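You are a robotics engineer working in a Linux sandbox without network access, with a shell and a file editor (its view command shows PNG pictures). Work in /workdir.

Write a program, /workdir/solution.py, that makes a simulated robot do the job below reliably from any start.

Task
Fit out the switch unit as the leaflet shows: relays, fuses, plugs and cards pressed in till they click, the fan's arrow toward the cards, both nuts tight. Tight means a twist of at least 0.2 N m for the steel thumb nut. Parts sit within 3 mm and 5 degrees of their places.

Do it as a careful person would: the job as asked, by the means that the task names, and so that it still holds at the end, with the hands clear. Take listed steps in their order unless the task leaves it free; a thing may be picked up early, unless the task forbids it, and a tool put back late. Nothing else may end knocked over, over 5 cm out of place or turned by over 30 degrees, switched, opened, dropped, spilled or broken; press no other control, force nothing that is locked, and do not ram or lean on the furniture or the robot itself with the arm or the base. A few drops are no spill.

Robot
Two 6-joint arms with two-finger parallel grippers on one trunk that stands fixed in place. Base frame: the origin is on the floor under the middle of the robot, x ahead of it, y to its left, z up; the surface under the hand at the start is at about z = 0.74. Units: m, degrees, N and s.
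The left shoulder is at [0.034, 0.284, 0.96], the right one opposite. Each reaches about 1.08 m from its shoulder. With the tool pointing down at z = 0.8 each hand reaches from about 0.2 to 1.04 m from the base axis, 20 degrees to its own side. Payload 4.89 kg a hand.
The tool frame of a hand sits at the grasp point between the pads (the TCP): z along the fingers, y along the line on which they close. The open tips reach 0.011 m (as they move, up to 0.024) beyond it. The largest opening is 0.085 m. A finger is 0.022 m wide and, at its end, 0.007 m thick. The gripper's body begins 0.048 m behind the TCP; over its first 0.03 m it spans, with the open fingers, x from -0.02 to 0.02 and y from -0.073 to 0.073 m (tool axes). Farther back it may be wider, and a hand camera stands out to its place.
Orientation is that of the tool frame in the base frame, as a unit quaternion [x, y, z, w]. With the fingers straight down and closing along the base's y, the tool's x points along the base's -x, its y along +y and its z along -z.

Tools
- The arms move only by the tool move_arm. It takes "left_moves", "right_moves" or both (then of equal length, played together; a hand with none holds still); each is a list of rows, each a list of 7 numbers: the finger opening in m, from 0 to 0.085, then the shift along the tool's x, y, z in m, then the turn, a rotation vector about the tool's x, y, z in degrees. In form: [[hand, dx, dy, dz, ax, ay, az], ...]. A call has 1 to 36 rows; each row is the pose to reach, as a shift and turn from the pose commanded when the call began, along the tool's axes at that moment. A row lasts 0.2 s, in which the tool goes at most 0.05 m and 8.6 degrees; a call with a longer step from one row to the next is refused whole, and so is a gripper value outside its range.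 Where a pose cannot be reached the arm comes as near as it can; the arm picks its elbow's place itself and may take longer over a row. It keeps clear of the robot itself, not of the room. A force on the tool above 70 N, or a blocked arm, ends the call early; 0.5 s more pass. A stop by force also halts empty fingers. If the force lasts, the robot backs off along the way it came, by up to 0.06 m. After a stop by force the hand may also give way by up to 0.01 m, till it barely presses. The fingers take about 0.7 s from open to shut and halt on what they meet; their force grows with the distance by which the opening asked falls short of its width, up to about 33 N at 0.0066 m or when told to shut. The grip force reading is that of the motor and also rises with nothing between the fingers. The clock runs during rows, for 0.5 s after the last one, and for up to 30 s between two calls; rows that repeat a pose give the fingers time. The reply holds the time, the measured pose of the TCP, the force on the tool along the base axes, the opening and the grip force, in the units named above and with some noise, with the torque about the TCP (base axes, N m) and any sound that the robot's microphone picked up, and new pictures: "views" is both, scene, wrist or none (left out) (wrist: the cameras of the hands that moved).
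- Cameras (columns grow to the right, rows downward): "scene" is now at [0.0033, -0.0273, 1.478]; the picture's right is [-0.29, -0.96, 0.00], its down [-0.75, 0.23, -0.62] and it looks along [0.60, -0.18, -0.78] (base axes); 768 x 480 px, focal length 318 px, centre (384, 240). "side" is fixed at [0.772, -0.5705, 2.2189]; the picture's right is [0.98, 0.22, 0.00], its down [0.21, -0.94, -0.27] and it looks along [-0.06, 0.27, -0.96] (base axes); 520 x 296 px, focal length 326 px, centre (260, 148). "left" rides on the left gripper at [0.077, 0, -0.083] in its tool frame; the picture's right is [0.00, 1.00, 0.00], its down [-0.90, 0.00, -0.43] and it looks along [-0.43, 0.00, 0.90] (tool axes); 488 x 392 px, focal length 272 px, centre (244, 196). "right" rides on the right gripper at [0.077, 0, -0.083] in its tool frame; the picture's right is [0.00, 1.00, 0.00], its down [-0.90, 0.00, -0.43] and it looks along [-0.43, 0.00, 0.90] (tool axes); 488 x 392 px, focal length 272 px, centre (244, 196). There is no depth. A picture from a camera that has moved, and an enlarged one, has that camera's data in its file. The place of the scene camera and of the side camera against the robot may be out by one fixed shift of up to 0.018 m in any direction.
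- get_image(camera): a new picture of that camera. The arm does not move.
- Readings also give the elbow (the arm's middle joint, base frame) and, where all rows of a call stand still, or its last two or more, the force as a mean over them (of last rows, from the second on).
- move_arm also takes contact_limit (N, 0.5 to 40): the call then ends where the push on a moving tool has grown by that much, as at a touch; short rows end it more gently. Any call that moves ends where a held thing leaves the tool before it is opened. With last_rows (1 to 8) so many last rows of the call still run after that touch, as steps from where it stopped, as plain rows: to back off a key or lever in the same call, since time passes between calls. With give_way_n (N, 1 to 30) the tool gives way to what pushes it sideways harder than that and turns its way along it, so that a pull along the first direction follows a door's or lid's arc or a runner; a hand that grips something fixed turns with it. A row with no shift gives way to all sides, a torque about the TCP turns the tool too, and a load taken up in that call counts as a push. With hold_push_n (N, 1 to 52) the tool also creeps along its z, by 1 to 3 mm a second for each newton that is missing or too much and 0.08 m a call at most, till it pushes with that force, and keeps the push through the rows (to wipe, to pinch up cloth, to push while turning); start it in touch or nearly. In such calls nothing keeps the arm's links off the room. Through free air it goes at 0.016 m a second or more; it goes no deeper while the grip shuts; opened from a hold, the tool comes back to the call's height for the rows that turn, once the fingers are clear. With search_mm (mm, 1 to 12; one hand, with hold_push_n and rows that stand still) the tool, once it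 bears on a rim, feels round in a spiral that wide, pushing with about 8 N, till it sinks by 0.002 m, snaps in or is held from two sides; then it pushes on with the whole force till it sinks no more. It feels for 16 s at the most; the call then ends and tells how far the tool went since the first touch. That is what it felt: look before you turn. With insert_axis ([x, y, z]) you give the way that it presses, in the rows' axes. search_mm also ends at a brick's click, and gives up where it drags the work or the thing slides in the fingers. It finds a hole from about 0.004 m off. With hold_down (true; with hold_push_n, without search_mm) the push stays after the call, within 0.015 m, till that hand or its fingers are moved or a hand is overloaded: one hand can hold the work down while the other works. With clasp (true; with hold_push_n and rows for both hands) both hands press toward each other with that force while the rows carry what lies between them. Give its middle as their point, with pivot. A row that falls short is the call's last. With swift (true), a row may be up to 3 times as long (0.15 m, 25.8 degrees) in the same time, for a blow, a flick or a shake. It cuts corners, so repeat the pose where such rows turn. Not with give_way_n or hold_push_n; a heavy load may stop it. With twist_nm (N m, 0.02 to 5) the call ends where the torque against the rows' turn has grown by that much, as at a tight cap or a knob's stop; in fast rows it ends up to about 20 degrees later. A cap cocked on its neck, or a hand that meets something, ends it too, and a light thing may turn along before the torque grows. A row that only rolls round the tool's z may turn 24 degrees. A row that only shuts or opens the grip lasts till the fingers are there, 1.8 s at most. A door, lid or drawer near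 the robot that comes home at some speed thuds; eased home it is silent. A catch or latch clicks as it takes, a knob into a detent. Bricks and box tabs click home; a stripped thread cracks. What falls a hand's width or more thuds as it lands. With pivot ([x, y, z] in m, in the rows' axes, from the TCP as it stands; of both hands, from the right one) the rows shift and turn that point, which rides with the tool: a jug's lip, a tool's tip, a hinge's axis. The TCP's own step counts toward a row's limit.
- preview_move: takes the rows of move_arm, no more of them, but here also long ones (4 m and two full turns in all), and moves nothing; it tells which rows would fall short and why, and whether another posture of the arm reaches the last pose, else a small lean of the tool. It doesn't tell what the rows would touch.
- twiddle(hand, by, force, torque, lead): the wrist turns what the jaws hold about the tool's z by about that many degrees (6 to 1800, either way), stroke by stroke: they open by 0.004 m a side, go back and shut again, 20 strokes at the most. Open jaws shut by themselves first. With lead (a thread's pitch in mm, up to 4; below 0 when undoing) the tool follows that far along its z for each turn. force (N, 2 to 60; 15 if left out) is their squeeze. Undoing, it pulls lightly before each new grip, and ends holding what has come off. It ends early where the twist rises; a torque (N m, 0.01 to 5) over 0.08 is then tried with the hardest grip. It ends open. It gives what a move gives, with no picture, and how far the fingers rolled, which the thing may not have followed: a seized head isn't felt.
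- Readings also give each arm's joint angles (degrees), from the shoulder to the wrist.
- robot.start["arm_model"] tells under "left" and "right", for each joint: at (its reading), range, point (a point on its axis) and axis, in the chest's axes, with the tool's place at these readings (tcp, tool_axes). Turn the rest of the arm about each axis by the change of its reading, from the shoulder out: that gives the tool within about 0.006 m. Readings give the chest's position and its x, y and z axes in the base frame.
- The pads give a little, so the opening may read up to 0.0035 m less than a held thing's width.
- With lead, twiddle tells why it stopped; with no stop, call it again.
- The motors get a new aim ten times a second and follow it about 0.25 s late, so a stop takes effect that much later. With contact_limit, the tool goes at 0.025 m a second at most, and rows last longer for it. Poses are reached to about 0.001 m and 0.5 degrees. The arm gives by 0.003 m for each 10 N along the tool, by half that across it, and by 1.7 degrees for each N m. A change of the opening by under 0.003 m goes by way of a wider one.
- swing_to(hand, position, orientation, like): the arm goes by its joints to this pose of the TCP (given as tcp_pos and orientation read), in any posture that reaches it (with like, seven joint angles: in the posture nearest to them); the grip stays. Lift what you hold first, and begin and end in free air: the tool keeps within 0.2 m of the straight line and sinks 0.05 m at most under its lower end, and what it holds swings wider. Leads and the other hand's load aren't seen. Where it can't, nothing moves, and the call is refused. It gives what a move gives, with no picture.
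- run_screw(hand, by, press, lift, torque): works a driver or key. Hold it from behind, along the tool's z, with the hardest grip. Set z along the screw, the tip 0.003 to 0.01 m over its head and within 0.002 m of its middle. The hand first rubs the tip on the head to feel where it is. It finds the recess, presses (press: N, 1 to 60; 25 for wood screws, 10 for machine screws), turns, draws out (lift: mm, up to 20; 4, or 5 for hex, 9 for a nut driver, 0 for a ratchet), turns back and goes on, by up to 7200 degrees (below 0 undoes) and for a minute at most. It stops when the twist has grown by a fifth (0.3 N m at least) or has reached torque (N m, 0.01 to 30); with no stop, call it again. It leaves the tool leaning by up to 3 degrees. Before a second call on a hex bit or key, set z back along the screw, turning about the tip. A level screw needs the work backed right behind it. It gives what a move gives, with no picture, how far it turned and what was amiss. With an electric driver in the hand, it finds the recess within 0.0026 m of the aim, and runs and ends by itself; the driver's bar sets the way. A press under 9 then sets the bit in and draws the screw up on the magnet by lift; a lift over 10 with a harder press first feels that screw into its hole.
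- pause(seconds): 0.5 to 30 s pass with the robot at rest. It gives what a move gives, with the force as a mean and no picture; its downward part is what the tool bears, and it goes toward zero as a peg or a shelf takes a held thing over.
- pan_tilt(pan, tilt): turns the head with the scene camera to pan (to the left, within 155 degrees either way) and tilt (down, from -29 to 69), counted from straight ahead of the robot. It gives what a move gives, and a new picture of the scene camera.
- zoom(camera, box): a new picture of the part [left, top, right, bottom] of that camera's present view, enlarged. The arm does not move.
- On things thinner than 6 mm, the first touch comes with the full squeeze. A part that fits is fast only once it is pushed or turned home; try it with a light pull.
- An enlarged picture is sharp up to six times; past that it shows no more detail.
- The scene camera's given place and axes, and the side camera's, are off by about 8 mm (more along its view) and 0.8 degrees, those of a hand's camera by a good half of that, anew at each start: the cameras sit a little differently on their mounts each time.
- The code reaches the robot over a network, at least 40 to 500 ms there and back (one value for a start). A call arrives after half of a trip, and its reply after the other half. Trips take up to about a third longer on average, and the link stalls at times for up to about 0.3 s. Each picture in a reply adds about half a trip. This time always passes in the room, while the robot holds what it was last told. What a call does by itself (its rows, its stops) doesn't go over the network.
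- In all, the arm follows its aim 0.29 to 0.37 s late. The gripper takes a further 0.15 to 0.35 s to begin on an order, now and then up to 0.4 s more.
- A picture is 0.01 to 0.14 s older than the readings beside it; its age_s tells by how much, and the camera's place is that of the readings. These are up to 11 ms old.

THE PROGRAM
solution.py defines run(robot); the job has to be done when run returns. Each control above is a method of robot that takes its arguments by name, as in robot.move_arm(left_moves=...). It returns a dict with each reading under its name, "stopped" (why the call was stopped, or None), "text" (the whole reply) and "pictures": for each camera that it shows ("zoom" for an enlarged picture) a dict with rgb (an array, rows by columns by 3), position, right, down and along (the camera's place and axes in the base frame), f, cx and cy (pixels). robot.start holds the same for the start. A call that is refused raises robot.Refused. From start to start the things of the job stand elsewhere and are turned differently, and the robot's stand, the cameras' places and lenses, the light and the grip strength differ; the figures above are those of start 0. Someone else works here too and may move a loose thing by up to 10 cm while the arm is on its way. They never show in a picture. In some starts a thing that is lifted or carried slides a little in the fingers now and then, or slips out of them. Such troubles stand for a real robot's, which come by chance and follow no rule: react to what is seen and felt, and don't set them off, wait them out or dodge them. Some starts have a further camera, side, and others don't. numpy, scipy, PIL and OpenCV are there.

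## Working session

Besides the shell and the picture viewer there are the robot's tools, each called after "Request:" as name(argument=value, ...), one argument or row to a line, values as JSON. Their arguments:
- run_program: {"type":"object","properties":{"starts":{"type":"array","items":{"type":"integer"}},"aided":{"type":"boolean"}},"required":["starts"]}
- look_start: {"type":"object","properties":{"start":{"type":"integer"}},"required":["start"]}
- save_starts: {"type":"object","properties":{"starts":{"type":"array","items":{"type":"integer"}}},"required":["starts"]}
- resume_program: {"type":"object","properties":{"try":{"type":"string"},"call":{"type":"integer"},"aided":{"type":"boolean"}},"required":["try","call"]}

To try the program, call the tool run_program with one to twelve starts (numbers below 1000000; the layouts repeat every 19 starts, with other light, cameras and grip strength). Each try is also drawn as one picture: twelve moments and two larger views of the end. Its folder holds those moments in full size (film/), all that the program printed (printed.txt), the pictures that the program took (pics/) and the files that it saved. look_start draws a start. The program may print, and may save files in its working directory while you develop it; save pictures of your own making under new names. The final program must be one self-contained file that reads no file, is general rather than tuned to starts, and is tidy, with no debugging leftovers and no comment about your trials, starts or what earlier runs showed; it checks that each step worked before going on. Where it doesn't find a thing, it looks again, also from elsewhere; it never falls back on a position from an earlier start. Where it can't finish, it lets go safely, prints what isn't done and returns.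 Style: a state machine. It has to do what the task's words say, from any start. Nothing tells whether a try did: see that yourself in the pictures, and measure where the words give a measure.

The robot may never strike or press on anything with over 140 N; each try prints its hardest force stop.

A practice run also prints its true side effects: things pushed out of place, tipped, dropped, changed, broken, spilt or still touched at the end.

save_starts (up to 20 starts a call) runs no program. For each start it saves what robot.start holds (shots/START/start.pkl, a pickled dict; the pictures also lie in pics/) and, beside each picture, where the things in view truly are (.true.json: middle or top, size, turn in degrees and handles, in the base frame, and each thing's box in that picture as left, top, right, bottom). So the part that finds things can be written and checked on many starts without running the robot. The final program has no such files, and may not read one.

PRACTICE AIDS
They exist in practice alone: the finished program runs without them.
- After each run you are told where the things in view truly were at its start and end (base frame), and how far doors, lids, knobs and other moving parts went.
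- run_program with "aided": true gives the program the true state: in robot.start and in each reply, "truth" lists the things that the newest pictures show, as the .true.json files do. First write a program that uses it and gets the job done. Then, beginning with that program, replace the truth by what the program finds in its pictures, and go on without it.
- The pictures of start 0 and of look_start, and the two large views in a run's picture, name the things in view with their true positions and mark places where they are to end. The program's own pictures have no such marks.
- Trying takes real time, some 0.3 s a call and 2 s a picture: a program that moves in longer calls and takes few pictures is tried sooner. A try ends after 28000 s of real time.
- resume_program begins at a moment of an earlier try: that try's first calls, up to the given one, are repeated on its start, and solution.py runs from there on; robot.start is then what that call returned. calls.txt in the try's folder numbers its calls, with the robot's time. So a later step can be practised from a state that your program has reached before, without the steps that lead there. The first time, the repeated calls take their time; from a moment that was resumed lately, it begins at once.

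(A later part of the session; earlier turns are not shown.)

```bash
cd /workdir && cat src/b_models.py src/a_geometry.py
```

```text
# ---------------------------------------------------------------- the unit, its bench and its parts
# Unit frame: the middle of the board's top face, x to the right, y to the rear. Part frames: the middle
# of the foot, with the unit's axes once the part is fitted. "dull" marks boxes with no edges to rely on.

BOARD_HEIGHT = 30.2 * MM
FRONT_ROW, REAR_ROW = -58.1, 43.1
RELAY_X = (-155.1, -117.1, -79.1, -41.0)
FUSE_X = (-3.9, 21.1, 46.1, 71.1)
PLUG_X = (103.3, 132.3, 161.3)
PLUG_HALF_LENGTH = (22.75, 11.35, 15.1)
CARD_X = (-124.0, -90.0, -56.0, -22.0)
FAN_X, FILTER_X = 95.3, 145.3
POST_X, POST_Y, POST_TOP, STUD_TOP = (-161.0, 15.0), 72.1, 75.7, 94.0
RACK_SLOT_X, RACK_FLOOR = (-74.0, -37.0, 0.0, 37.0, 74.0), 4.0


def unit_boxes():
    boxes = [("grey", 179.9, 94.9, (-30.2, -2.3)), ("board", 175, 90, (-2.3, 0)),
             ("dull", 198, 11, (-30.2, -27)), ("dull", 193, 5, (-27, -24))]
    boxes += [("black", around(x, 12), around(FRONT_ROW, 15.45), (0, 13.6)) for x in RELAY_X]
    boxes += [("black", around(x, 6.45), around(FRONT_ROW, 16.95), (0, 15.6)) for x in FUSE_X]
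    boxes += [("dull", around(x, 5), (12, 61), (0, 10.8)) for x in CARD_X]
    for x, half in zip(PLUG_X, PLUG_HALF_LENGTH):
        half += 1.3
        for s in (-1, 1):
            boxes += [("green", (x + s * 6.75, x + s * 4.4), around(FRONT_ROW, half), (0, 12.3)),
                      ("green", around(x, 4.4), (FRONT_ROW + s * half, FRONT_ROW + s * (half - 2.35)), (0, 12.3))]
    for s in (-1, 1):
        boxes += [("white", (-138, -8), (REAR_ROW + s * 34.25, REAR_ROW + s * 43.1), (0, 66.8)),
                  ("white", (75.3, 157.4), (REAR_ROW + s * 30.8, REAR_ROW + s * 36), (0, 33.5))]
        boxes += [("white", span, (REAR_ROW + s * 26.1, REAR_ROW + s * 30.8), (0, 33.5))
                  for span in ((75.3, 82.3), (108.4, 140.7), (149.9, 157.4))]
    for x in POST_X:
        boxes += [("dull", around(x, 6), around(POST_Y, 6), (0, POST_TOP)),
                  ("dull", around(x, 3), around(POST_Y, 3), (POST_TOP, STUD_TOP))]
    return boxes


UNIT = Shape(unit_boxes(), spacing=3)

# The unit is bolted to its bench. Bench frame: the unit's, but at the height of the bench top.
BENCH = Shape([("dull", 900, (-700, 500), (-100, 0)), ("dull", 900, (335, 500), (0, 900))])
BENCH_X, BENCH_Y = (-0.495, 0.68), (-0.46, 0.335)

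# The leaflet leans back on its stand, somewhere behind the unit. Its drawings, as x and z ranges.
LEAFLET = Shape([("print", 218, (-2, 8), (0, 305)), ("print", 200, (8, 130), (0, 280))])
LEAFLET_LEAN = turn(X, -30)
DRAWINGS = [((-192, -108), (205, 245)), ((-198, -30), (282, 296)), ((-75, 180), (192, 245)), ((-180, -28), (100, 132)),
            ((18, 92), (110, 138)), ((122, 195), (110, 138)), ((-150, -45), (22, 68)), ((42, 172), (12, 80))]


class Kind:
    """A sort of part.

    colour: the one it is spotted by (heart: its middle). faces: pairs of faces to grip, each as (axis of closing, the box between
    them). rests: the directions that may point up as it lies; it may be put down on the first `steady` of
    them. twins: the turns that leave it the same. guises: those that leave it the same but for a small mark.
    """

    def __init__(self, name, shape, colour, faces, rests, steady, twins=(), guises=()):
        self.name, self.shape, self.colour, self.steady = name, shape, colour, steady
        self.faces = [("xyz".index(axis), *spans(box)) for axis, *box in faces]
        self.twins, self.guises = (pose(shape.middle) @ np.array([np.eye(4), *turns]) @ pose(-shape.middle)
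                                   for turns in (twins, guises))
        self.heart = shape.corners[shape.colours[:-1] == colour].mean((0, 1))
        turns = [levelled(up) @ pose(-shape.middle) for up in rests]
        self.rests = np.array([shift(z=-apply(T, shape.points)[:, 2].min()) @ T for T in turns])

    def off_rest(self, T):
        """The angle (degrees) by which the part at a pose is tipped from the nearest of its rests."""
        return angle_of((T[..., 2, :3] @ (self.rests[:, None] @ self.twins)[..., 2, :3].reshape(-1, 3).T).max(-1))


HALF_TURN = (turn(Z, 180),)
KIT_TRAY = Kind("kit tray", Shape([("black", 90.1, 88.1, (0, 16.2))], spacing=4), "black", [], [Z], 0, HALF_TURN)
RACK = Kind("card rack", Shape([("black", 92.2, 46.1, (0, 26))], spacing=3), "black", [], [Z], 0, HALF_TURN)


def relay(colour):
    shape = Shape([("dull", 7.5, 9.6, (0, 9)), ("black", 10.7, 13.95, (9, 13.2)),
                   (colour, 10.65, 13.85, (13.2, 43.6)), ("white", 5.5, (-12.4, -5.5), (43.6, 46.7))])
    faces = [(axis, 10.7, 13.9, (10, 43.6)) for axis in "yx"] + [("z", 6, (-12, 9), (0, 46.7))]
    return Kind(colour + " relay", shape, colour, faces, [Z, X, -X, Y, -Y], 3, guises=HALF_TURN)


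def fuse(colour):
    shape = Shape([("grey", 0.5, around(s * 8.1, 4), (0, 12.3)) for s in (-1, 1)]
                  + [(colour, 3.5, 14, (12.3, 30.1)), (colour, 4.35, 14.4, (30.1, 32.9))], spacing=1.2)
    faces = [("y", 3.8, 14.3, (12.3, 32.9)), ("x", 4.2, 14, (20, 32.9)), ("z", 3, 12, (0, 32.9))]
    return Kind(colour + " fuse", shape, colour, faces, [(1, 0, 0.04), -Z, Y, Z], 1, HALF_TURN)


def plug(size, half, wire):
    shape = Shape([("green", 3.9, half - 1.4, (0, 9)), ("green", 6.9, half, (9, 27.3)),
                   (wire, 1.3, half - 4, (34, 36.7))]
                  + [(wire, 1.3, around(s * (half - 3.8), 1.3), (27.3, 34)) for s in (-1, 1)])
    faces = [(axis, 6.9, half, (9, 27.3)) for axis in "yx"]
    return Kind(size + " plug", shape, "green", faces, [Z, X, Y], 2, HALF_TURN)


def card(colour):
    shape = Shape([("board", 0.8, 38.1, (8.5, 70.9)), ("board", 0.8, (-29, 16), (0, 8.5)), (colour, 9.1, 40, (70.9, 73.8)),
                   (colour, 5.8, (-38, 3.8), (73.8, 90.8))], spacing=2)
    faces = [("x", 5.9, (-24, 3.8), (73.8, 90.8)), ("y", 5.8, (-38, 3.8), (73.8, 90.8))]
    kind = Kind(colour + " card", shape, colour, faces, [(1, 0, 0.117), (-1, 0, 0.117), Z], 2, guises=HALF_TURN)
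    kind.rests[2, 2, 3] += RACK_FLOOR * MM
    return kind


RELAYS = [relay("orange"), relay("blue")] * 2
FUSES = [fuse(colour) for colour in ("orange", "red", "yellow", "blue")]
PLUGS = [plug(*row) for row in zip(("long", "short", "medium"), PLUG_HALF_LENGTH, ("red", "white", "black"))]
CARDS = [card(colour) for colour in ("red", "white", "yellow", "purple")]
FAN = Kind("fan", Shape([("black", 12.45, 29.9, (0, 59.9)), ("yellow", (0, 11), 7, (59.9, 60)),
                         ("yellow", (-4, 0), 13, (59.9, 60)), ("yellow", (-9, -4), 6, (59.9, 60))], spacing=2.5),
           "black", [(axis, 12.45, 29.9, (0, 60)) for axis in "xyz"], [Z, X, -X, Y, -Y, -Z], 6,
           guises=[turn(X, roll) @ turn(Z, flip) for roll in (0, 90, 180, 270) for flip in (0, 180)][1:])
FILTER = Kind("filter", Shape([("grey", 4, 30, (0, 60))], spacing=2),
              "grey", [(axis, 4, 30, (0, 60)) for axis in "xyz"], [X, -X, Z], 3)
BAR = Kind("bar", Shape([("blue", 99.2, 8.9, (0, 10))], spacing=2, grain=3.5),
           "blue", [(axis, 20, 8.9, (0, 10)) for axis in "yz"], [Z, Y], 1, [turn(axis, 180) for axis in (Z, X, Y)])
NUT = Kind("nut", RoundShape([("steel", 12.7, (5, 16)), ("dull", 8, (0, 5)), ("black", 3.3, (-0.1, 16.1))]),
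           "steel", [("y", 8, 13, (5, 16))], [Z], 1, turn(Z, np.arange(30, 360, 30.0)))

# A part is home when it stands less than this above its seat.
HOME = 1.2 * MM
# A place: its part's pose in the unit frame, how far above that the part first meets it, and if it clicks.
Place = collections.namedtuple("Place", "name kind seat depth clicks")


def place(name, kind, x, y, foot, mouth, clicks=False):
    return Place(name, kind, shift(x * MM, y * MM, foot * MM), (mouth - foot) * MM, clicks)


LEAFLET_STEPS = (
    [place(f"relay K{i + 1}", RELAYS[i], x, FRONT_ROW, 4.8, 13.6, True) for i, x in enumerate(RELAY_X)]
    + [place(f"fuse F{i + 1}", FUSES[i], x, FRONT_ROW, 3.3, 15.6, True) for i, x in enumerate(FUSE_X)]
    + [place(f"plug X{i + 1}", PLUGS[i], x, FRONT_ROW, 3.5, 12.3, True) for i, x in enumerate(PLUG_X)]
    + [place(f"card in slot {i + 1}", CARDS[i], x, REAR_ROW, 2.4, 58.3, True) for i, x in enumerate(CARD_X)]
    + [place("filter", FILTER, FILTER_X, REAR_ROW, 1.7, 33.5), place("fan", FAN, FAN_X, REAR_ROW, 1.7, 33.5),
       place("bar", BAR, sum(POST_X) / 2, POST_Y, POST_TOP, STUD_TOP)]
    + [place(f"{side} nut", NUT, x, POST_Y, POST_TOP + 10, STUD_TOP) for side, x in zip(("left", "right"), POST_X)])
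"""Fits out the switch unit: relays, fuses, plugs, cards, fan, filter, retaining bar and thumb nuts.

The hand cameras are calibrated on the unit and survey the bench. A state machine then takes each part
through plan, grip, carry, insert and verify, by way of the bench where one grip or one hand won't do.
"""

import collections
import contextlib
import functools
import itertools

import cv2
import numpy as np
from scipy.spatial.transform import Rotation

cv2.setNumThreads(1)

MM = 0.001
X, Y, Z = np.eye(3)


# ---------------------------------------------------------------- poses (4 x 4, or stacks of them)

def pose(position=(0, 0, 0), rotation=np.eye(3)):
    T = np.zeros(np.broadcast_shapes(np.shape(position)[:-1], np.shape(rotation)[:-2]) + (4, 4))
    T[..., :3, :3], T[..., :3, 3], T[..., 3, 3] = rotation, position, 1
    return T


def shift(x=0.0, y=0.0, z=0.0):
    return pose((x, y, z))


def turn(axis, degrees):
    return pose(rotation=Rotation.from_rotvec(np.multiply.outer(np.radians(degrees), axis)).as_matrix())


def nudge(six):
    """Pose of a shift (m) and a rotation vector (rad)."""
    return pose(six[:3], cv2.Rodrigues(np.asarray(six[3:6], float))[0])


def inverse(T):
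    back = np.swapaxes(T[..., :3, :3], -1, -2)
    return pose(-(back @ T[..., :3, 3:])[..., 0], back)


def apply(T, points):
    points = np.asarray(points)
    return points @ np.swapaxes(T[..., :3, :3], -1, -2) + (T[..., None, :3, 3] if points.ndim > 1 else T[..., :3, 3])


def rotation_vector(T):
    """In degrees."""
    return np.degrees(Rotation.from_matrix(T[..., :3, :3]).as_rotvec())


def length(v):
    return np.linalg.norm(v, axis=-1)


def unit_vector(v):
    return v / np.maximum(length(v), 1e-12)[..., None]


def angle_of(cosine):
    return np.degrees(np.arccos(np.clip(cosine, -1, 1)))


def gap_between(A, B):
    """Distance (m) and angle (degrees) between poses."""
    return length(A[..., :3, 3] - B[..., :3, 3]), angle_of(((A[..., :3, :3] * B[..., :3, :3]).sum((-1, -2)) - 1) / 2)


def lean(T):
    """How far (degrees) a tool or a camera points away from straight down."""
    return angle_of(-T[..., 2, 2])


def heading(T):
    """Where a frame's x axis points (degrees), seen from above."""
    return np.degrees(np.arctan2(T[..., 1, 0], T[..., 0, 0]))


def levelled(up):
    """The shortest turn that brings the direction `up` upright."""
    axis = np.cross(up, Z)
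    return turn(unit_vector(axis) if length(axis) > 1e-9 else X, angle_of(unit_vector(np.asarray(up, float))[2]))


def wrap(degrees):
    return (degrees + 180) % 360 - 180


def ramp(value, start, end):
    return np.clip((value - start) / (end - start), 0, 1)


def around(middle, half):
    return middle - half, middle + half


def spans(ranges):
    """Lower and upper ends (m) of ranges given in mm; a number r means (-r, r)."""
    return np.array([sorted(r) if np.ndim(r) else (-r, r) for r in ranges], float).T * MM


# ---------------------------------------------------------------- shapes

CORNERS = np.array(list(itertools.product((0, 1), repeat=3)))
SIDES = unit_vector(np.array([v for v in itertools.product(range(-3, 4), repeat=3) if max(np.abs(v)) == 3], float))


class Shape:
    """Coloured boxes, each (colour, x range, y range, z range) in mm; edges and faces are sampled at spacing and grain."""

    def __init__(self, boxes, spacing=1.5, grain=None):
        self.colours = np.array([box[0] for box in boxes] + ["none"])
        self.lo, self.hi = np.array([spans(box[1:]) for box in boxes]).transpose(1, 0, 2)
        self.corners = self.lo[:, None] + CORNERS * (self.hi - self.lo)[:, None]
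        self.points = self.corners.reshape(-1, 3)
        self.middle = (self.lo.min(0) + self.hi.max(0)) / 2
        self.radius = length(self.points - self.middle).max()
        self.spacing, self.grain = spacing * MM, grain * MM if grain else self.radius / 6

    def edges(self):
        """Points along all edges, with their directions."""
        points, tangents = [], []
        for lo, hi, corners in zip(self.lo, self.hi, self.corners):
            for axis, direction in enumerate(np.eye(3)):
                count = min(int((hi - lo)[axis] / self.spacing + 1e-6), 30)
                steps = (np.arange(count) + 0.5) / max(count, 1) * (hi - lo)[axis]
                for corner in corners[CORNERS[:, axis] == 0]:
                    points.append(corner + steps[:, None] * direction)
                    tangents.append(np.tile(direction, (count, 1)))
        return np.vstack(points), np.vstack(tangents)

    def patches(self):
        """Small patches that tile all boxes: rows of middle, outward normal times area, and box."""
        for box, (lo, hi) in enumerate(zip(self.lo, self.hi)):
            counts = np.ceil((hi - lo) / self.grain).astype(int)
            ticks = [a + (np.arange(n) + 0.5) / n * (b - a) for a, b, n in zip(lo, hi, counts)]
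            for axis, (end, sign) in itertools.product(range(3), ((lo, -1), (hi, 1))):
                area = np.delete((hi - lo) / counts, axis).prod()
                for point in itertools.product(*ticks[:axis], [end[axis]], *ticks[axis + 1:]):
                    yield (*point, *np.eye(3)[axis] * sign * area, box)

    def skin(self):
        """The patches with a clear colour: middles, normals times area (mm²), colours, and which show from each side."""
        rows = np.array(list(self.patches()))
        points, normals, colours = rows[:, :3], rows[:, 3:6] / MM ** 2, self.colours[rows[:, 6].astype(int)]
        outside = points + unit_vector(normals) * 0.05 * MM
        shows = np.array([self.cast(eye, outside - eye)[0] > 1 for eye in self.middle + SIDES])
        keep = shows.any(0) & ~np.isin(colours, ("dull", "board"))
        shows |= SIDES @ normals.T < 0
        return points[keep], normals[keep], colours[keep], shows[:, keep]

    def crossings(self, origin, rays, grow):
        """Where each ray enters and leaves each box's slab along each axis."""
        scale = (1 / np.where(np.abs(rays) < 1e-9, 1e-9, rays)).astype(np.float32).T[:, :, None]
        a = (self.lo - grow - origin).astype(np.float32).T[:, None] * scale
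        b = (self.hi + grow - origin).astype(np.float32).T[:, None] * scale
        return np.minimum(a, b), np.maximum(a, b)

    def cast(self, origin, rays, grow=0.0):
        """Per ray: the multiple of it at which a box is met, that box (-1: none) and the face's axis."""
        enter, leave = self.crossings(origin, rays, grow)
        near = enter.max(0)
        near[(near > leave.min(0)) | (near < 0)] = np.inf
        box, index = near.argmin(1), np.arange(len(rays))
        depth = near[index, box]
        return depth, np.where(np.isfinite(depth), box, -1), enter[:, index, box].argmax(0)


class RoundShape(Shape):
    """Coloured cylinders about the z axis, each (colour, radius, z range) in mm."""

    def __init__(self, cylinders):
        super().__init__([(colour, radius, radius, heights) for colour, radius, heights in cylinders])

    def edges(self):
        ring = turn(Z, np.arange(0, 360, 10.0))
        points = [ring[:, :3, 0] * hi[0] + Z * z for lo, hi in zip(self.lo, self.hi) for z in (lo[2], hi[2])]
        return np.vstack(points), np.tile(ring[:, :3, 1], (len(points), 1))

    def patches(self):
        for box, (lo, hi) in enumerate(zip(self.lo, self.hi)):
            r, tall, arc = hi[0], hi[2] - lo[2], 2 * np.pi / 18
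            for out in turn(Z, np.arange(0, 360, 20.0))[:, :3, 0]:
                for share in (1 / 6, 1 / 2, 5 / 6):
                    yield (*out * r + Z * (lo[2] + share * tall), *out * r * arc * tall / 3, box)
                    for end, sign in ((lo, -1), (hi, 1)):
                        yield (*out * r * share + Z * end[2], *Z * sign * r * share * arc * r / 3, box)

    def crossings(self, origin, rays, grow):
        enter, leave = super().crossings(origin, rays, grow)
        square = (rays[:, :2] ** 2).sum(1)[:, None] + 1e-12
        nearest = -(rays[:, :2] @ origin[:2])[:, None] / square
        rest = nearest ** 2 - (origin[:2] @ origin[:2] - (self.hi[:, 0] + grow) ** 2) / square
        half = np.where(rest > 0, np.sqrt(np.abs(rest)), -1.0)
        enter[:2], leave[:2] = nearest - half, nearest + half
        return enter, leave


class Obstacles:
    """The boxes of several things, each (shape, pose), in one frame."""

    def __init__(self, things):
        self.centres = np.vstack([apply(T, (shape.lo + shape.hi) / 2) for shape, T in things])
        self.halves = np.vstack([(shape.hi - shape.lo) / 2 for shape, _ in things])
        self.axes = np.vstack([np.tile(T[:3, :3], (len(shape.lo), 1, 1)) for shape, T in things])

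    def distances(self, points):
        """From each point to each box."""
        flat = self.axes.transpose(1, 0, 2).reshape(3, -1)
        local = (points @ flat).reshape(points.shape[:-1] + self.centres.shape) - np.einsum("mji,mj->mi", self.axes, self.centres)
        return length(np.maximum(np.abs(local) - self.halves, 0))

    def nearest(self, points):
        """From each point to the nearest box."""
        batches = np.array_split(np.reshape(points, (-1, 3)), np.size(points) // 6000 + 1)
        return np.concatenate([self.distances(batch).min(1) for batch in batches]).reshape(np.shape(points)[:-1])

    def clearance(self, shape, poses, enough):
        """The least gap, up to `enough`, that the shape leaves at each pose (by separating axes)."""
        gaps = np.full(len(poses), float(enough))
        centres, halves = (shape.lo + shape.hi) / 2, (shape.hi - shape.lo) / 2
        for first in range(0, len(poses), 200):
            which, box = np.nonzero(self.distances(apply(poses[first:first + 200], shape.middle)) < shape.radius + enough)
            which += first
            back = poses[which, :3, :3].transpose(0, 2, 1)
            axes, offset = back @ self.axes[box], (back @ (self.centres[box] - poses[which, :3, 3])[..., None])[..., 0]
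            extent = (np.abs(axes) @ self.halves[box][..., None])[..., 0]
            rough = functools.reduce(np.maximum, (np.abs(offset[:, i, None] - centres[:, i]) - halves[:, i]
                                                  - extent[:, i, None] for i in range(3)))
            pair, own = np.nonzero(rough < enough)
            axes, offset = axes[pair], offset[pair] - centres[own]
            theirs = axes.transpose(0, 2, 1)
            tests = unit_vector(np.concatenate([theirs] + [np.cross(e, theirs) + 1e-6 for e in np.eye(3)], 1))
            fine = (np.abs(tests @ offset[..., None]) - np.abs(tests) @ halves[own][..., None]
                    - np.abs(tests @ axes) @ self.halves[box[pair]][..., None])[..., 0].max(1)
            np.minimum.at(gaps, which[pair], np.maximum(rough[pair, own], fine))
        return gaps
```

```bash
cd /workdir && cat src/k_hands.py src/l_job.py
```

```text
# ---------------------------------------------------------------- handling a part

NUT_TORQUE = 0.3
NUT_PITCH = 1.0
# Where to try a card at its guides, in mm across it and along it.
PECKS = ((0, 0), (0, -1.2), (0, 1.2), (0, 0), (0, -2.4), (0, 2.4), (2.2, 0), (-2.2, 0))


def back_out(arm, distance):
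    """Draw the hand out from among things, as far as it can reach."""
    way = way_out(arm.pose)
    while distance > 0.02 and arm.reserve(pose(way * distance) @ arm.pose) < -0.008:
        distance -= 0.01
    return arm.move(pose(way * distance) @ arm.pose, step=0.02)


class Hold:
    """A piece on its way in one hand, following a plan. `held` is its pose in the tool frame."""

    def __init__(self, pilot, plan):
        self.pilot, self.world, self.plan = pilot, pilot.world, plan
        self.arm, self.piece, self.kind, self.held = plan.arm, plan.piece, plan.piece.kind, plan.held
        self.trust = 1.0

    @property
    def pose(self):
        return self.arm.pose @ self.held

    @property
    def firm(self):
        return -0.004 < self.arm.width - self.plan.width < 0.008

    def check(self, reply):
        if not self.firm or "left the tool" in str(reply["stopped"]):
            raise Setback(f"the {self.kind.name} has slipped out")

    def picture(self, T):
        return self.arm.picture(apply(T, self.kind.shape.middle), 2.2 * self.kind.shape.radius + 0.02)

    def take(self, views):
        """Make sure from above that the piece is still where the views showed it, then grip and lift it."""
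        arm, piece, shape, tool = self.arm, self.piece, self.kind.shape, self.plan.tool
        self.pilot.travel(arm, pose(way_out(tool) * HOVER) @ tool, self.plan.opening)
        view = self.picture(piece.pose)
        seen, quality = fit_pose(shape, [view], piece.pose, (3, 3, 0.01, 0.01, 0.01, 4), (0.004, 0.002, 1.2 * MM),
                                 self.world.things(piece))
        moved = length(apply(seen, shape.middle) - apply(piece.pose, shape.middle))
        purity = purity_at(self.kind, piece.pose, [Sight(view, self.world, piece)])
        log("hover", piece, seen, quality, purity)
        if moved > 3 * MM or quality + max(purity, -0.1) < 0.25:
            raise Setback(f"the {self.kind.name} is not where it was")
        better = sharpen(Match(self.kind, piece.pose), [*views, view], self.world, piece).pose
        tool = better @ inverse(piece.pose) @ tool
        above = pose(way_out(tool) * 0.012) @ tool
        arm.settle(pose(way_out(tool) * HOVER) @ tool, MM, 1)
        if arm.feel(above, 4)["stopped"] or arm.feel(tool, 3, 0.003)["stopped"] and gap_between(arm.pose, tool)[0] > 2 * MM:
            raise Setback("the fingers have met something")
        miss = inverse(arm.pose) @ tool
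        self.held = shift(miss[0, 3], 0, miss[2, 3]) @ turn(Y, rotation_vector(miss)[1]) @ self.held
        arm.set_fingers(0)
        log("gripped", self)
        if not self.firm:
            raise Setback(f"the fingers have missed the {self.kind.name}")
        piece.pose, piece.held = None, True
        self.check(back_out(arm, HOVER))

    def measure(self):
        """See how the piece lies between the pads."""
        held, quality = held_pose(self.kind, self.picture(self.pose), self.world, self.held, self.plan.width, self.trust)
        log("measure", self, held, quality)
        if quality < 0.15:
            raise Setback(f"the {self.kind.name} can't be made out in the hand")
        self.held = held

    def carry(self, T):
        try:
            self.pilot.travel(self.arm, T @ inverse(self.held), load=(self.kind.shape, self.held))
        finally:
            self.check(self.arm.rig.reading)

    def line_up(self, T):
        """Bring the piece exactly to a pose in free air."""
        self.carry(shift(z=0.012) @ T)
        self.measure()
        self.check(self.arm.move(T @ inverse(self.held)))
        self.arm.settle(T @ inverse(self.held), 0.4 * MM, 3)

    def lower(self, T, limit, step):
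        """Sink the piece straight to the height of a pose, or till it meets the limit (N). Returns the height left."""
        self.check(self.arm.feel(shift(z=T[2, 3] - self.pose[2, 3]) @ self.arm.pose, limit, step))
        return self.pose[2, 3] - T[2, 3]

    def peck(self, mouth):
        """Try a card lightly at its guides till it sinks in; a spiral search would swing it between the pads."""
        endwise = abs(self.held[1, 1]) > 0.7
        for x, y in PECKS:
            self.check(self.arm.move(mouth @ shift(x * MM, y * MM, 2.5 * MM) @ inverse(self.held)))
            left = np.inf
            for limit in (4, 10, 10, 10) if endwise else (2, 4, 5, 5):
                before, left = left, self.lower(shift(z=-8 * MM) @ mouth, limit, 0.4 * MM)
                log("pecked", self, mouth)
                if left < 2 * MM:
                    return True
                if left > before - 0.5 * MM:
                    break
        return False

    def insert(self, place, seat):
        """Lower the piece into its place, feeling for the way in, and press it home. False if it stays out."""
        arm, force, clicks = self.arm, 24 if place.clicks else 10, self.arm.rig.clicks
        self.line_up(shift(z=place.depth + 5 * MM) @ seat)
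        log("lined up", self, seat)
        if self.kind in CARDS and not self.peck(shift(z=place.depth) @ seat):
            return False
        for _ in range(3):
            before = self.pose[2, 3] - seat[2, 3]
            left = self.lower(shift(z=-2 * MM) @ seat, 6, 0.003) - 2 * MM
            log("lowered", self, seat)
            if left > HOME and self.kind not in CARDS:
                self.check(arm.search(min(force, 18), 3))
                left = self.pose[2, 3] - seat[2, 3]
                log("searched", self, seat)
            if left < HOME or left > before - MM:
                break
        if left > max(place.depth - 2.5 * MM, 4 * MM):
            return False
        left = self.lower(shift(z=-0.01) @ seat, force, 1.2 * MM) - 0.01
        log("pressed", self, seat)
        if place.clicks and left < HOME and arm.rig.clicks == clicks:
            return self.is_fast()
        return left < 6 * MM

    def is_fast(self):
        """Does the piece stay down under a light pull?"""
        arm, before = self.arm, self.arm.pose
        stopped = arm.feel(shift(z=4 * MM) @ before, 4, 0.7 * MM)["stopped"]
        log("pulled", self, before @ self.held)
        return bool(stopped) and self.firm and arm.pose[2, 3] < before[2, 3] + 2 * MM

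    def start_nut(self, place, seat):
        """Set the nut on its stud and turn it till a light pull shows that the thread has caught."""
        arm, stud = self.arm, shift(z=place.depth) @ seat
        tool = arm.with_roll(stud[:3, 3], -Z, 160.0)
        tool = pose(stud[:3, 3] - apply(tool, self.held[:3, 3])) @ tool
        self.line_up(shift(z=4 * MM) @ tool @ self.held)
        log("lined up", self, seat)
        self.lower(shift(z=-5 * MM) @ stud, 2, 1.5 * MM)
        log("lowered", self, seat)
        self.check(arm.play([arm.pose] * 5, hold_push_n=3))
        for _ in range(2):
            self.check(arm.spin(160, self.held[:3, 3], 3))
            log("spun", self, seat)
        arm.move(arm.pose)
        return self.is_fast()

    def set_down(self, spot):
        self.carry(shift(z=0.025) @ spot)
        self.lower(shift(z=-0.012) @ spot, 2.5, 0.003)
        self.release(self.plan.width + 0.014)
        back_out(self.arm, HOVER)

    def release(self, opening):
        self.piece.pose, self.piece.held = self.pose, False
        self.arm.set_fingers(opening)


def tighten(arm):
    """Run down the nut between the open fingers. True once it takes the torque."""
    for _ in range(5):
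        reply = arm.rig.call("twiddle", hand=arm.name, by=900, force=15, torque=NUT_TORQUE, lead=NUT_PITCH)
        arm.opening = arm.width
        log("twiddled", arm, reply)
        if reply["stopped"]:
            return "torque asked for" in reply["stopped"]
    return False


def press(pilot, arm, tool, force):
    """Press on a part with shut fingertips, which touch it at this pose of the tool."""
    pilot.travel(arm, shift(z=0.02) @ tool, 0.0)
    arm.settle(shift(z=0.02) @ tool)
    arm.feel(shift(z=-0.003) @ tool, 3, 0.003)
    log("touched", arm, tool)
    arm.feel(shift(z=-0.02) @ arm.pose, force, 1.2 * MM)
    log("tip pressed", arm, tool)
    back_out(arm, 0.04)


# ---------------------------------------------------------------- the job

MOST_SETBACKS = 10
# Ever wider searches for a missing part: the camera's distance, and the radius round where it was last seen.
SEARCHES = ((0.22, 0.15), (0.26, 0.35), (0.28, np.inf), (0.22, np.inf))


class Job:
    """The state machine. Each state is a method that returns the next state, or None at the end."""

    def __init__(self, robot):
        self.rig = Rig(robot)
        self.world = self.pilot = self.scout = self.planner = None
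        self.place = self.piece = self.plan = self.hold = self.views = None
        self.setbacks, self.searches, self.presses = collections.Counter(), 0, 0
        self.clicked = self.checked = False

    def run(self):
        state = self.calibrate
        while state is not None:
            log("state", self, state)
            try:
                state = state()
            except Setback as setback:
                print(f"{self.step}: {setback}")
                log("setback", setback)
                self.setbacks[self.step] += 1
                state = self.recover if self.setbacks[self.step] <= MOST_SETBACKS else self.finish

    @property
    def step(self):
        return self.place.name if self.place else "setting up"

    def undone(self):
        done = [piece.place.name for piece in self.world.parts if piece.place] if self.world else []
        return [place for place in LEAFLET_STEPS if place.name not in done]

    # -- looking

    def calibrate(self):
        unit, head_view = spot_unit(self.rig)
        self.world = World(unit)
        locate_leaflet(self.world, head_view)
        self.pilot = Pilot(self.rig, self.world)
        self.scout, self.planner = Scout(self.pilot), Planner(self.pilot)
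        self.views = calibrate(self.pilot)
        return self.survey

    def survey(self):
        self.scout.take_in(self.views + list(self.scout.sweep(0.28, self.views)))
        self.views = None
        log("surveyed", self)
        return self.select

    def select(self):
        """Take up the leaflet's next step, with the nearest piece of the right kind."""
        if not self.undone():
            return self.finish if self.checked else self.review
        if self.place is not self.undone()[0]:
            self.place, self.searches, self.planner.failures = self.undone()[0], 0, []
        pieces = [piece for piece in self.world.parts if piece.kind is self.place.kind and piece.place is None]
        seat = apply(self.world.unit @ self.place.seat, np.zeros(3))
        self.piece = min(pieces, key=lambda piece: length(piece.heart - seat) - piece.merit if piece.loose else 9)
        return self.inspect if self.piece.loose else self.search

    def search(self):
        near = self.piece.last_seen
        if near is None:
            self.searches = max(self.searches, 2)
        if self.searches >= len(SEARCHES):
            self.searches = 0
            self.world.decoys.clear()
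            self.setbacks[self.step] += MOST_SETBACKS // 3
            raise Setback(f"the {self.piece.kind.name} is nowhere to be seen")
        distance, radius = SEARCHES[self.searches]
        self.searches += 1
        self.scout.refresh(distance, near, radius)
        return self.select

    def inspect(self):
        self.views = self.scout.inspect(self.piece)
        return self.choose_grip if self.views else self.select

    # -- handling

    def choose_grip(self):
        for_place = self.piece.kind is self.place.kind
        self.plan = self.planner.plan_among(self.piece, self.place) if for_place else self.planner.plan(self.piece)
        log("plan", self)
        if self.plan.arm is None:
            raise Setback(f"no grip reaches the {self.piece.kind.name}")
        if self.plan.piece is not self.piece:
            self.piece = self.plan.piece
            return self.inspect
        return self.grip

    def grip(self):
        self.hold = Hold(self.pilot, self.plan)
        self.planner.failures.append((self.plan.arm, self.plan.tool))
        self.hold.take(self.views)
        self.planner.failures.pop()
        self.searches = 0
        self.hold.measure()
        return self.insert if self.plan.rest is None else self.set_down

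    def set_down(self):
        onward = self.place if self.piece.kind is self.place.kind else None
        self.hold.set_down(self.planner.free_spot(self.plan, self.hold.held, onward))
        return self.select

    def insert(self):
        hold, place, clicks = self.hold, self.place, self.rig.clicks
        seat, opening = self.planner.fitting(self.plan, place, hold.held)
        if seat is None:
            raise Setback(f"the {place.kind.name} sits badly in the hand")
        for hold.trust in (1.0, 0.35, 0.35):
            if hold.start_nut(place, seat) if place.kind is NUT else hold.insert(place, seat):
                break
            hold.check(back_out(hold.arm, place.depth + 0.015 + seat[2, 3] - hold.pose[2, 3]))
        else:
            raise Setback(f"the {place.kind.name} won't go in")
        hold.release(0.036 if place.kind is NUT else opening)
        self.piece.pose, self.piece.place = seat, place
        self.clicked, self.presses = self.rig.clicks > clicks, 0
        if place.kind is NUT:
            return self.tighten
        back_out(hold.arm, HOVER)
        return self.verify

    def tighten(self):
        self.clicked = tighten(self.pilot.active)
        back_out(self.pilot.active, HOVER)
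        return self.verify

    def press(self):
        clicks = self.rig.clicks
        press(self.pilot, *self.planner.pressing(self.piece), 34 if self.piece.place.clicks else 12)
        self.clicked, self.presses = self.clicked or self.rig.clicks > clicks, self.presses + 1
        return self.verify

    # -- checking

    def verify(self):
        """See that the piece sits in its place; press it if it is proud, or hasn't been heard to click."""
        piece, place = self.piece, self.piece.place
        proud = self.scout.standing(piece)
        if proud is not None and proud < HOME and (self.clicked or self.presses or not place.clicks):
            return self.select
        if proud is not None and self.presses < 2 and piece.kind is not NUT:
            return self.press
        piece.place = None
        raise Setback(f"the {piece.kind.name} doesn't sit in its place")

    def review(self):
        """Look at every fitted part once more, and closely at any that seems to have left its place."""
        self.checked = True
        views = list(self.scout.sweep(0.22, near=self.world.unit[:3, 3], radius=0.19))
        for piece in self.world.parts:
            if not shown(self.world, piece, views) and self.scout.standing(piece) is None:
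                print(f"{piece.place.name}: the {piece.kind.name} has left its place")
                piece.lose(piece.heart)
        return self.select

    # -- troubles and the end

    def recover(self):
        """Get the hand clear and empty, then carry on from what there is to see."""
        arm = self.pilot.active if self.pilot else None
        if arm is None or self.place is None:
            return self.calibrate if self.views is None or arm is None else self.survey
        holding = self.piece.held and self.hold.firm
        if self.piece.held and not holding:
            self.piece.lose(arm.pose[:3, 3] * (1, 1, 0) + Z * self.world.level)
        elif not holding and arm.opening == 0 and arm.width > 2 * MM:
            arm.set_fingers(arm.width + 0.008)
        back_out(arm, HOVER)
        if holding:
            return self.set_down
        if self.piece.loose:
            self.scout.refresh(0.22, self.piece.heart, 0.13)
        return self.select

    def finish(self):
        """Let go of what is held, take the hands clear and tell what is left to do."""
        for step in (self.let_go, lambda: self.pilot and self.pilot.park()):
            try:
                step()
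            except Setback as setback:
                print(f"finishing: {setback}")
        left = [place.name for place in self.undone()]
        print("not done: " + ", ".join(left) if left else "the unit is fitted out")

    def let_go(self):
        if self.piece and self.piece.held and self.hold.firm:
            self.set_down()


def run(robot):
    Job(robot).run()
```

```bash
cd /workdir && cat src/j_planner.py src/i_scout.py
```

```text
# ---------------------------------------------------------------- choosing a grip

STEEPEST = 61
HOVER = 0.05
REGRIP_COST = 2.0

# Ways to hold a kind: the tool's poses in the part's frame, the widths between the pads, how poor each hold is.
Grips = collections.namedtuple("Grips", "poses widths flaws")
# What to do with a piece: the tool's pose as it grips, the piece's pose in the hand then, the widths of
# piece and opening, and how it is to rest on the bench afterwards (None: it goes to its place).
Plan = collections.namedtuple("Plan", "cost piece arm tool held width opening rest", defaults=[None] * 6)


@functools.lru_cache(maxsize=None)
def grips_of(kind):
    rows = []
    for axis, lo, hi in kind.faces:
        width, middle, sides = (hi - lo)[axis], (lo + hi) / 2, np.delete(hi - lo, axis)
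        face = np.insert(plan_grid(np.eye(4), (-0.475, 0.5), (-0.475, 0.5), 0.05).reshape(-1, 3)[:, :2] * sides, axis, 0, 1)
        across = pose(middle, np.roll(np.eye(3), axis - 1, 0))
        for frame in across @ turn(Y, np.arange(0, 360, 15.0)):
            x, _, z = (face @ frame[:3, :3]).T
            depths = z.max() + 2 * MM - np.cumsum(np.linspace(1, 4, 14)) * max(0.7 * MM, np.ptp(z) / 45)
            for aside, depth in itertools.product(np.array([0, -4, 4, -8, 8, -11, 11]) * MM, depths):
                covered = (np.abs(x - aside) < 0.011) & (z < depth) & (z > depth - 0.034)
                area = covered.mean() * sides.prod() / MM ** 2
                if area > 20:
                    off = face[covered].mean(0) * (1, 1, 0.25)
                    flaw = 60 / area + length(off) / 0.005 + abs(aside) / 0.03
                    tool = frame @ shift(aside, 0, depth - tip_reach(width))
                    rows += [(T, width, flaw) for T in (tool, tool @ turn(Z, 180))]
    grips = Grips(*map(np.array, zip(*rows)))
    keep = grips.flaws < 3.5
    for width in np.unique(grips.widths):
        some = grips.widths == width
        keep[some] &= Obstacles([(kind.shape, np.eye(4))]).clearance(gripper(width + 4 * MM), grips.poses[some], 0.002) > MM
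    return Grips(*(column[keep] for column in grips))


def steady_rests(kind, level):
    return (shift(z=level) @ kind.rests[:kind.steady, None] @ kind.twins[:4]).reshape(-1, 4, 4)


def way_out(tools):
    """The steepest direction in which open fingers leave what they held."""
    closing = tools[..., :3, 1]
    return unit_vector(Z - closing * closing[..., 2:])


def headroom(tools, width):
    """The height of the hand's lowest point."""
    corners = gripper(width).points
    return (tools[..., 2, :3] @ corners.T).min(-1) + tools[..., 2, 3]


def tight_cost(gap):
    """The cost of passing something at this gap."""
    return np.where(gap > 0.3 * MM, 5 * ramp(gap, 6 * MM, 0) ** 2, np.inf)


class Planner:
    """Finds the hand and the grip that take a piece to its place, or to a better rest on the bench."""

    def __init__(self, pilot):
        self.pilot, self.world, self.arms = pilot, pilot.world, pilot.rig.arms
        self.failures = []

    def open_costs(self, grips, T):
        """Per grip: its cost for a part at this pose, with nothing near but the bench."""
        tools = T @ grips.poses
        low = np.zeros(len(tools))
        for width in np.unique(grips.widths):
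            low[grips.widths == width] = headroom(tools[grips.widths == width], width) - self.world.level
        usable = (lean(tools) < STEEPEST) & (low > 1.2 * MM) & (np.abs(tools[:, 2, 1]) < 0.8)
        return np.where(usable, (lean(tools) / 50) ** 2 + ramp(low, 3 * MM, MM) + 3 * np.abs(tools[:, 2, 1]), np.inf)

    def costs_at(self, grips, T, costs, obstacles, plays):
        """Add what is near and each arm's reach to the costs; also gives the best of the plays (m) for each grip."""
        tools = T @ grips.poses
        reach = np.array([self.reach_costs(arm, tools, obstacles, np.isfinite(costs)) for arm in self.arms])
        crowding, leaflet = np.full((len(plays), len(tools)), np.inf), Obstacles([self.world.stand])
        for height in (0.06, 0.11, 0.16):
            some = np.flatnonzero(np.isfinite(reach).any(0))
            reach[:, some] += tight_cost(leaflet.clearance(gripper(WIDE), shift(z=height) @ tools[some], 0.012) / 2)
        for width, (row, play) in itertools.product(np.unique(grips.widths), enumerate(plays)):
            some = np.flatnonzero(np.isfinite(reach).any(0) & (grips.widths == width) & (width + play < WIDE))
            gaps = np.full(len(some), 6 * MM)
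            for opening, away in ((width, 0), (width + play, 0), (width + play, 0.015), (width + play, 0.04)):
                poses = pose(way_out(tools[some]) * away) @ tools[some]
                gaps = np.minimum(gaps, obstacles.clearance(gripper(opening), poses, 6 * MM))
                some, gaps = some[gaps > 0], gaps[gaps > 0]
            crowding[row, some] = tight_cost(gaps) + 0.5 * (max(plays) - play) / np.ptp(plays)
        return costs + reach + crowding.min(0), np.array(plays)[crowding.argmin(0)]

    def reach_costs(self, arm, tools, obstacles, wanted):
        costs, tools = np.full(len(tools), np.inf), tools[wanted]
        reserve = np.minimum(arm.reserve(tools), arm.reserve(shift(z=0.08) @ tools))
        wrist = obstacles.nearest(arm.wrist_points(tools)).min(-1) - WRIST_RADIUS
        cost = 2 * ramp(reserve, 0.05, 0) + (arm.roll(tools) / 200) ** 2 + 0.5 * ramp(tools[:, 1, 3] * arm.side, 0, -0.3)
        for other, failed in self.failures:
            distance, angle = gap_between(tools, failed)
            cost = cost + 1.5 * (other is arm) * (distance < 0.06) * ramp(angle, 50, 10)
        costs[wanted] = np.where((reserve > 0) & (wrist > 0.004), cost, np.inf)
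        return costs

    def seat_costs(self, place, grips):
        """Per twin pose, arm and grip: the cost of fitting the part. Also the plays that let it go."""
        rows = []
        for seat in self.world.unit @ place.seat @ place.kind.twins[:4]:
            leans = lean(seat @ grips.poses)
            limit = STEEPEST if place.clicks else 31 if place.kind is not NUT else 8
            swings = np.abs(grips.poses[:, 0, 1]) * (place.kind in CARDS)
            costs = np.where(leans < limit, (leans / 28) ** 2 + 3 * swings, np.inf)
            rows.append(self.costs_at(grips, seat, costs, self.world.obstacles(), (3 * MM, 7 * MM)))
        return np.array([row[0] for row in rows]), np.array([row[1] for row in rows])

    def rest_costs(self, kind, seating):
        """Per steady rest and grip: the cost of putting the part down so, and of all that then follows."""
        grips = grips_of(kind)
        rests = steady_rests(kind, self.world.level)
        lying = np.array([self.open_costs(grips, T) for T in rests])
        onward = np.full(lying.shape, np.inf)
        for _ in range(3):
            rest_of_way = (grips.flaws + lying + np.minimum(seating, onward.min(0))).min(1)
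            onward = lying + REGRIP_COST + rest_of_way[:, None]
        return rests, onward

    def plan(self, piece, place=None):
        """The cheapest way to get the piece to its place or, without one, out of the way.

        In a tight spot the fingers may come at it askew, and turn it as they close.
        """
        grips, obstacles = grips_of(piece.kind), self.world.obstacles(piece, 5 * MM)
        seating = self.seat_costs(place, grips)[0].min(0) if place else np.zeros((2, 1))
        rests, onward = self.rest_costs(piece.kind, seating.min(0))
        best, heart = Plan(np.inf, piece), piece.heart
        for angle in range(0, 180, 20) if piece.kind is NUT else (0, 15, -15, 30, -30, 42, -42):
            skew = 0 if piece.kind is NUT else angle
            if skew and (best.cost < onward.min() + 3 + abs(skew) / 10 or piece.kind is BAR):
                break
            T = pose(heart) @ turn(Z, angle) @ pose(-heart) @ piece.pose
            after = np.minimum(seating + (0 if place and not skew else np.inf), onward.min(0))
            costs = grips.flaws + self.open_costs(grips, T) + np.where(np.isfinite(after).any(0), 0, np.inf)
            swept = 0.022 * np.sin(np.radians(abs(skew))) + 0.028 * (np.cos(np.radians(skew)) - 1)
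            costs, plays = self.costs_at(grips, T, costs, obstacles, swept + np.array([5, 9, 16]) * MM)
            costs = costs + after + abs(skew) / 12 + [[0.2 * (arm is not self.pilot.active)] for arm in self.arms]
            side, i = np.unravel_index(costs.argmin(), costs.shape)
            if costs[side, i] < best.cost:
                rest = None if after[side, i] < onward[:, i].min() else rests[onward[:, i].argmin()]
                best = Plan(costs[side, i], piece, self.arms[side], T @ grips.poses[i], inverse(grips.poses[i]),
                            grips.widths[i], grips.widths[i] + plays[i], rest)
        return best

    def plan_among(self, piece, place):
        """The plan for the piece or, if that is much easier, for a neighbour that is in its way."""
        best = self.plan(piece, place)
        cost = best.cost
        for other in [other for other in self.world.parts if other.loose and other is not piece]:
            gap = Obstacles([(other.kind.shape, other.pose)]).nearest(piece.heart)
            if cost > 11 and gap < piece.kind.shape.radius + 0.03:
                kept, other.pose = other.pose, None
                freed = self.plan(piece, place).cost
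                other.pose = kept
                aside = self.plan(other) if freed < cost - 2 else Plan(np.inf, other)
                if freed + aside.cost / 3 < cost:
                    best, cost = aside, freed + aside.cost / 3
        return best

    def fitting(self, plan, place, held):
        """The part's pose in its place that suits the hand best, and the opening that lets it go there."""
        costs, plays = self.seat_costs(place, Grips(inverse(held)[None], np.array([plan.width]), np.zeros(1)))
        costs = costs[:, self.arms.index(plan.arm), 0]
        if not np.isfinite(costs).any():
            return None, None
        return self.world.unit @ place.seat @ place.kind.twins[costs.argmin()], plan.width + plays[costs.argmin(), 0]

    def resting(self, plan, held):
        """The part's planned rest on the bench, or the handiest; tipped from that as far as the hand needs."""
        kind, level = plan.piece.kind, self.world.level
        rests = steady_rests(kind, level) if plan.rest is None else [plan.rest]
        tool = min(rests @ inverse(held), key=lean)
        for share in np.linspace(0, 1, 16):
            T = nudge([0, 0, 0, *np.radians(share * rotation_vector(levelled(-tool[:3, 2])))]) @ tool
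            lowest = apply(T @ held, kind.shape.points)[:, 2].min()
            if lean(T) < STEEPEST + 2 and headroom(T, plan.width) > lowest - MM:
                break
        x, y, _ = apply(T @ held, kind.shape.middle)
        return shift(-x, -y, level - min(lowest, headroom(T, plan.width))) @ T @ held

    def free_spot(self, plan, held, place):
        """Where on the bench to put the part down, with room all round and in reach of both hands."""
        world, kind, arm = self.world, plan.piece.kind, plan.arm
        obstacles, wanted = world.obstacles(sunk=0.5), np.array([0.48, 0.3 * world.unit[1, 3], world.level])
        rest = self.resting(plan, held)
        points = plan_grid(world.bench, (-0.4, 0.45), (-0.34, -0.1), 0.03).reshape(-1, 3)
        free = obstacles.nearest(points) - kind.shape.radius
        costs = 6 * ramp(free, 0.09, 0.01) + length(points - wanted) / 0.15
        points, costs = points[np.argsort(costs)[:12]], np.sort(costs)[:12]
        spots = (pose(points * (1, 1, 0))[:, None] @ turn(Z, np.arange(0, 360, 30.0)) @ rest).reshape(-1, 4, 4)
        tools = spots @ inverse(held)
        costs = np.repeat(costs, 12) + arm.effort(arm.pose, tools) / 10
        costs = self.costs_at(Grips(tools, np.full(len(tools), plan.width), None), np.eye(4), costs, obstacles, (0.01, 0.016))[0]
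        costs = costs[self.arms.index(arm)] + tight_cost(obstacles.clearance(kind.shape, spots, 6 * MM))
        if place is not None:
            grips = grips_of(kind)
            seating = self.seat_costs(place, grips)[0].min(0)
            then = grips.flaws + self.open_costs(grips, rest) + seating
            for side, i in [np.unravel_index(then.argmin(), then.shape)] * int(np.isfinite(then).any()):
                tools = spots @ grips.poses[i]
                costs += np.minimum(self.reach_costs(self.arms[side], tools, obstacles, np.isfinite(costs))
                                    + tight_cost(obstacles.clearance(gripper(0.05), tools, 0.02) - 0.014), 6)
        if not np.isfinite(costs).any():
            raise Setback("no free spot on the bench")
        return spots[costs.argmin()]

    def pressing(self, piece):
        """The hand, and its pose, whose shut fingertips rest best on top of a fitted part."""
        starts = np.array([(0, 0, 0.2), (0, 4 * MM, 0.2)])
        tops = starts - [Z * piece.kind.shape.cast(start, -Z[None])[0] for start in starts]
        turns = np.concatenate([turn(Z, np.arange(0, 360, 90.0)) @ turn(axis, tilt) @ DOWN
                                for axis, tilt in ((X, 0), (X, 15), (X, -15), (Y, 15), (Y, -15))])
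        poses = (pose(tops)[:, None] @ turns @ shift(z=-tip_reach(0))).reshape(-1, 4, 4)
        costs = self.costs_at(Grips(poses, np.zeros(len(poses)), None), shift(z=4 * MM) @ piece.pose,
                              lean(poses) / 10, self.world.obstacles(), (0, MM))[0]
        costs = costs + [[arm is not self.pilot.active] for arm in self.arms]
        if not np.isfinite(costs).any():
            raise Setback("no way to press the part")
        side, i = np.unravel_index(costs.argmin(), costs.shape)
        return self.arms[side], piece.pose @ poses[i]


# ---------------------------------------------------------------- looking at the bench

class Scout:
    """Looks over the bench with the hand cameras and keeps the world up to date."""

    def __init__(self, pilot):
        self.pilot, self.world = pilot, pilot.world

    def sweep(self, distance, views=(), near=None, radius=np.inf):
        """Yield views till they and the given ones show each bit of the bench, within a radius of a point, twice."""
        world = self.world
        cells = plan_grid(world.bench @ shift(z=0.012), (BENCH_X[0], 0.62), BENCH_Y, 0.03).reshape(-1, 3)
        cells = cells[world.on_bench(cells)]
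        if near is not None:
            cells = cells[length((cells - near)[:, :2]) < radius]
        cells[Obstacles([(UNIT, world.unit)]).nearest(cells) == 0, 2] += BOARD_HEIGHT
        need = np.where(apply(inverse(world.bench), cells)[:, 0] < 0.5, 2.0, 1.0)
        close = length(cells[:, None] - cells) < 0.4 * distance

        def covered(view):
            return (view.inside(view.project(cells), 15) & view.unhidden(cells, world.things())
                    & (length(cells - view.pose[:3, 3]) < 1.55 * distance))

        def loss(arm, tools, cameras):
            local = apply(inverse(cameras), cells[need > 0])
            across, down = np.moveaxis(local[..., :2] / local[..., 2:], -1, 0)
            seen = (np.abs(across) < 0.8) & (down > -0.65) & (down < 0.15) & (length(local) < 1.55 * distance)
            gain = seen @ need[need > 0]
            return -6 * gain / max(gain.max(), 1)

        need = (need - sum(covered(view) for view in views)).clip(0)
        while (close @ need).max() > 0.25 * close.sum(1).max():
            wanted = close @ need
            here = self.pilot.active.pose[:3, 3] if self.pilot.active else cells.mean(0)
            target = np.argmax((wanted > 0.25 * close.sum(1).max()) * (wanted / wanted.max() - 3 * length(cells - here) + 9))
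            try:
                view = self.pilot.look(cells[target], distance, loss).picture()
            except Setback:
                need[close[target]] = 0
                continue
            need = (need - np.maximum(covered(view), 0.5 * close[target])).clip(0)
            yield view

    def close_up(self, point, radius, without=None, unlike=()):
        """An enlarged, slanting view of what is round a point, from another side than the views that it is to be unlike."""
        ways = [unit_vector(view.pose[:3, 3] - point) for view in unlike]

        def cost(arm, tools, cameras):
            return 8 * sum(ramp(angle_of(-cameras[:, :3, 2] @ way), 40, 15) for way in ways) + 2 * ramp(lean(cameras), 22, 0)

        return self.pilot.look(point, 0.14 + radius, cost, without=without).picture(point, 2.4 * radius + 0.03)

    def close_ups(self, point, radius, without=None):
        first = self.close_up(point, radius, without)
        return [first, self.close_up(point, radius, without, [first])]

    def take_in(self, views):
        """Find the missing pieces in the views, with a closer look at what is left unexplained."""
        for pieces, point in discover(self.world, views):
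            radii = [piece.kind.shape.radius for piece in pieces if piece.missing]
            if radii:
                with contextlib.suppress(Setback):
                    discover(self.world, views + self.close_ups(point, max(radii) + 0.015))

    def refresh(self, distance, near=None, radius=np.inf):
        """Look the bench over again, or a part of it, and take in what has changed."""
        views = list(self.sweep(distance, near=near, radius=radius))
        forget_absent(self.world, views)
        self.take_in(views)

    def inspect(self, piece):
        """Settle from two close-ups what lies where the piece was seen, and just how. Returns them if it is the piece."""
        world, kind, point = self.world, piece.kind, piece.heart
        views = self.close_ups(piece.middle, kind.shape.radius, piece)
        match = identify(world, kind.colour, point, views, piece)
        if kind is FILTER and piece.pose[2, 2] > 0.99:
            match = max(match, standing_filter(piece.pose, views, world, piece), key=merit)
        log("inspect", piece, match)
        if not merit(match):
            world.decoys[kind.colour].append(point)
            piece.lose(point)
            return None
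        owner = piece if match.kind is kind else min(
            (other for other in world.pieces if other.kind is match.kind and other.place is None), key=lambda p: p.merit)
        piece.pose, piece.merit, piece.last_seen = owner.pose, 0.0, point
        owner.pose, owner.merit = match.pose, 1.0
        return views if owner is piece else None

    def standing(self, piece):
        """How far a fitted piece stands above its seat; None if it isn't in its place."""
        shape, things = piece.kind.shape, self.world.things(piece)
        views = [self.pilot.active.picture(piece.middle, 2.2 * shape.radius + 0.02)]
        while True:
            T, quality = max((fit_pose(shape, views, shift(z=up * MM) @ piece.pose, (0.4, 0.4, 2, 1.5, 1.5, 1.5),
                                       (3 * MM, 1.5 * MM, MM), things) for up in (0, 3, 7)), key=lambda result: result[1])
            offset = apply(T, shape.middle) - piece.middle
            there = quality > 0.25 and length(offset[:2]) < 2 * MM and gap_between(T, piece.pose)[1] < 4
            log("standing", piece, offset, T, quality, views)
            if there and -2 * HOME < offset[2] < HOME or len(views) == 3:
                return offset[2] if there else None
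            views.append(self.close_up(piece.middle, shape.radius, piece, views))
```

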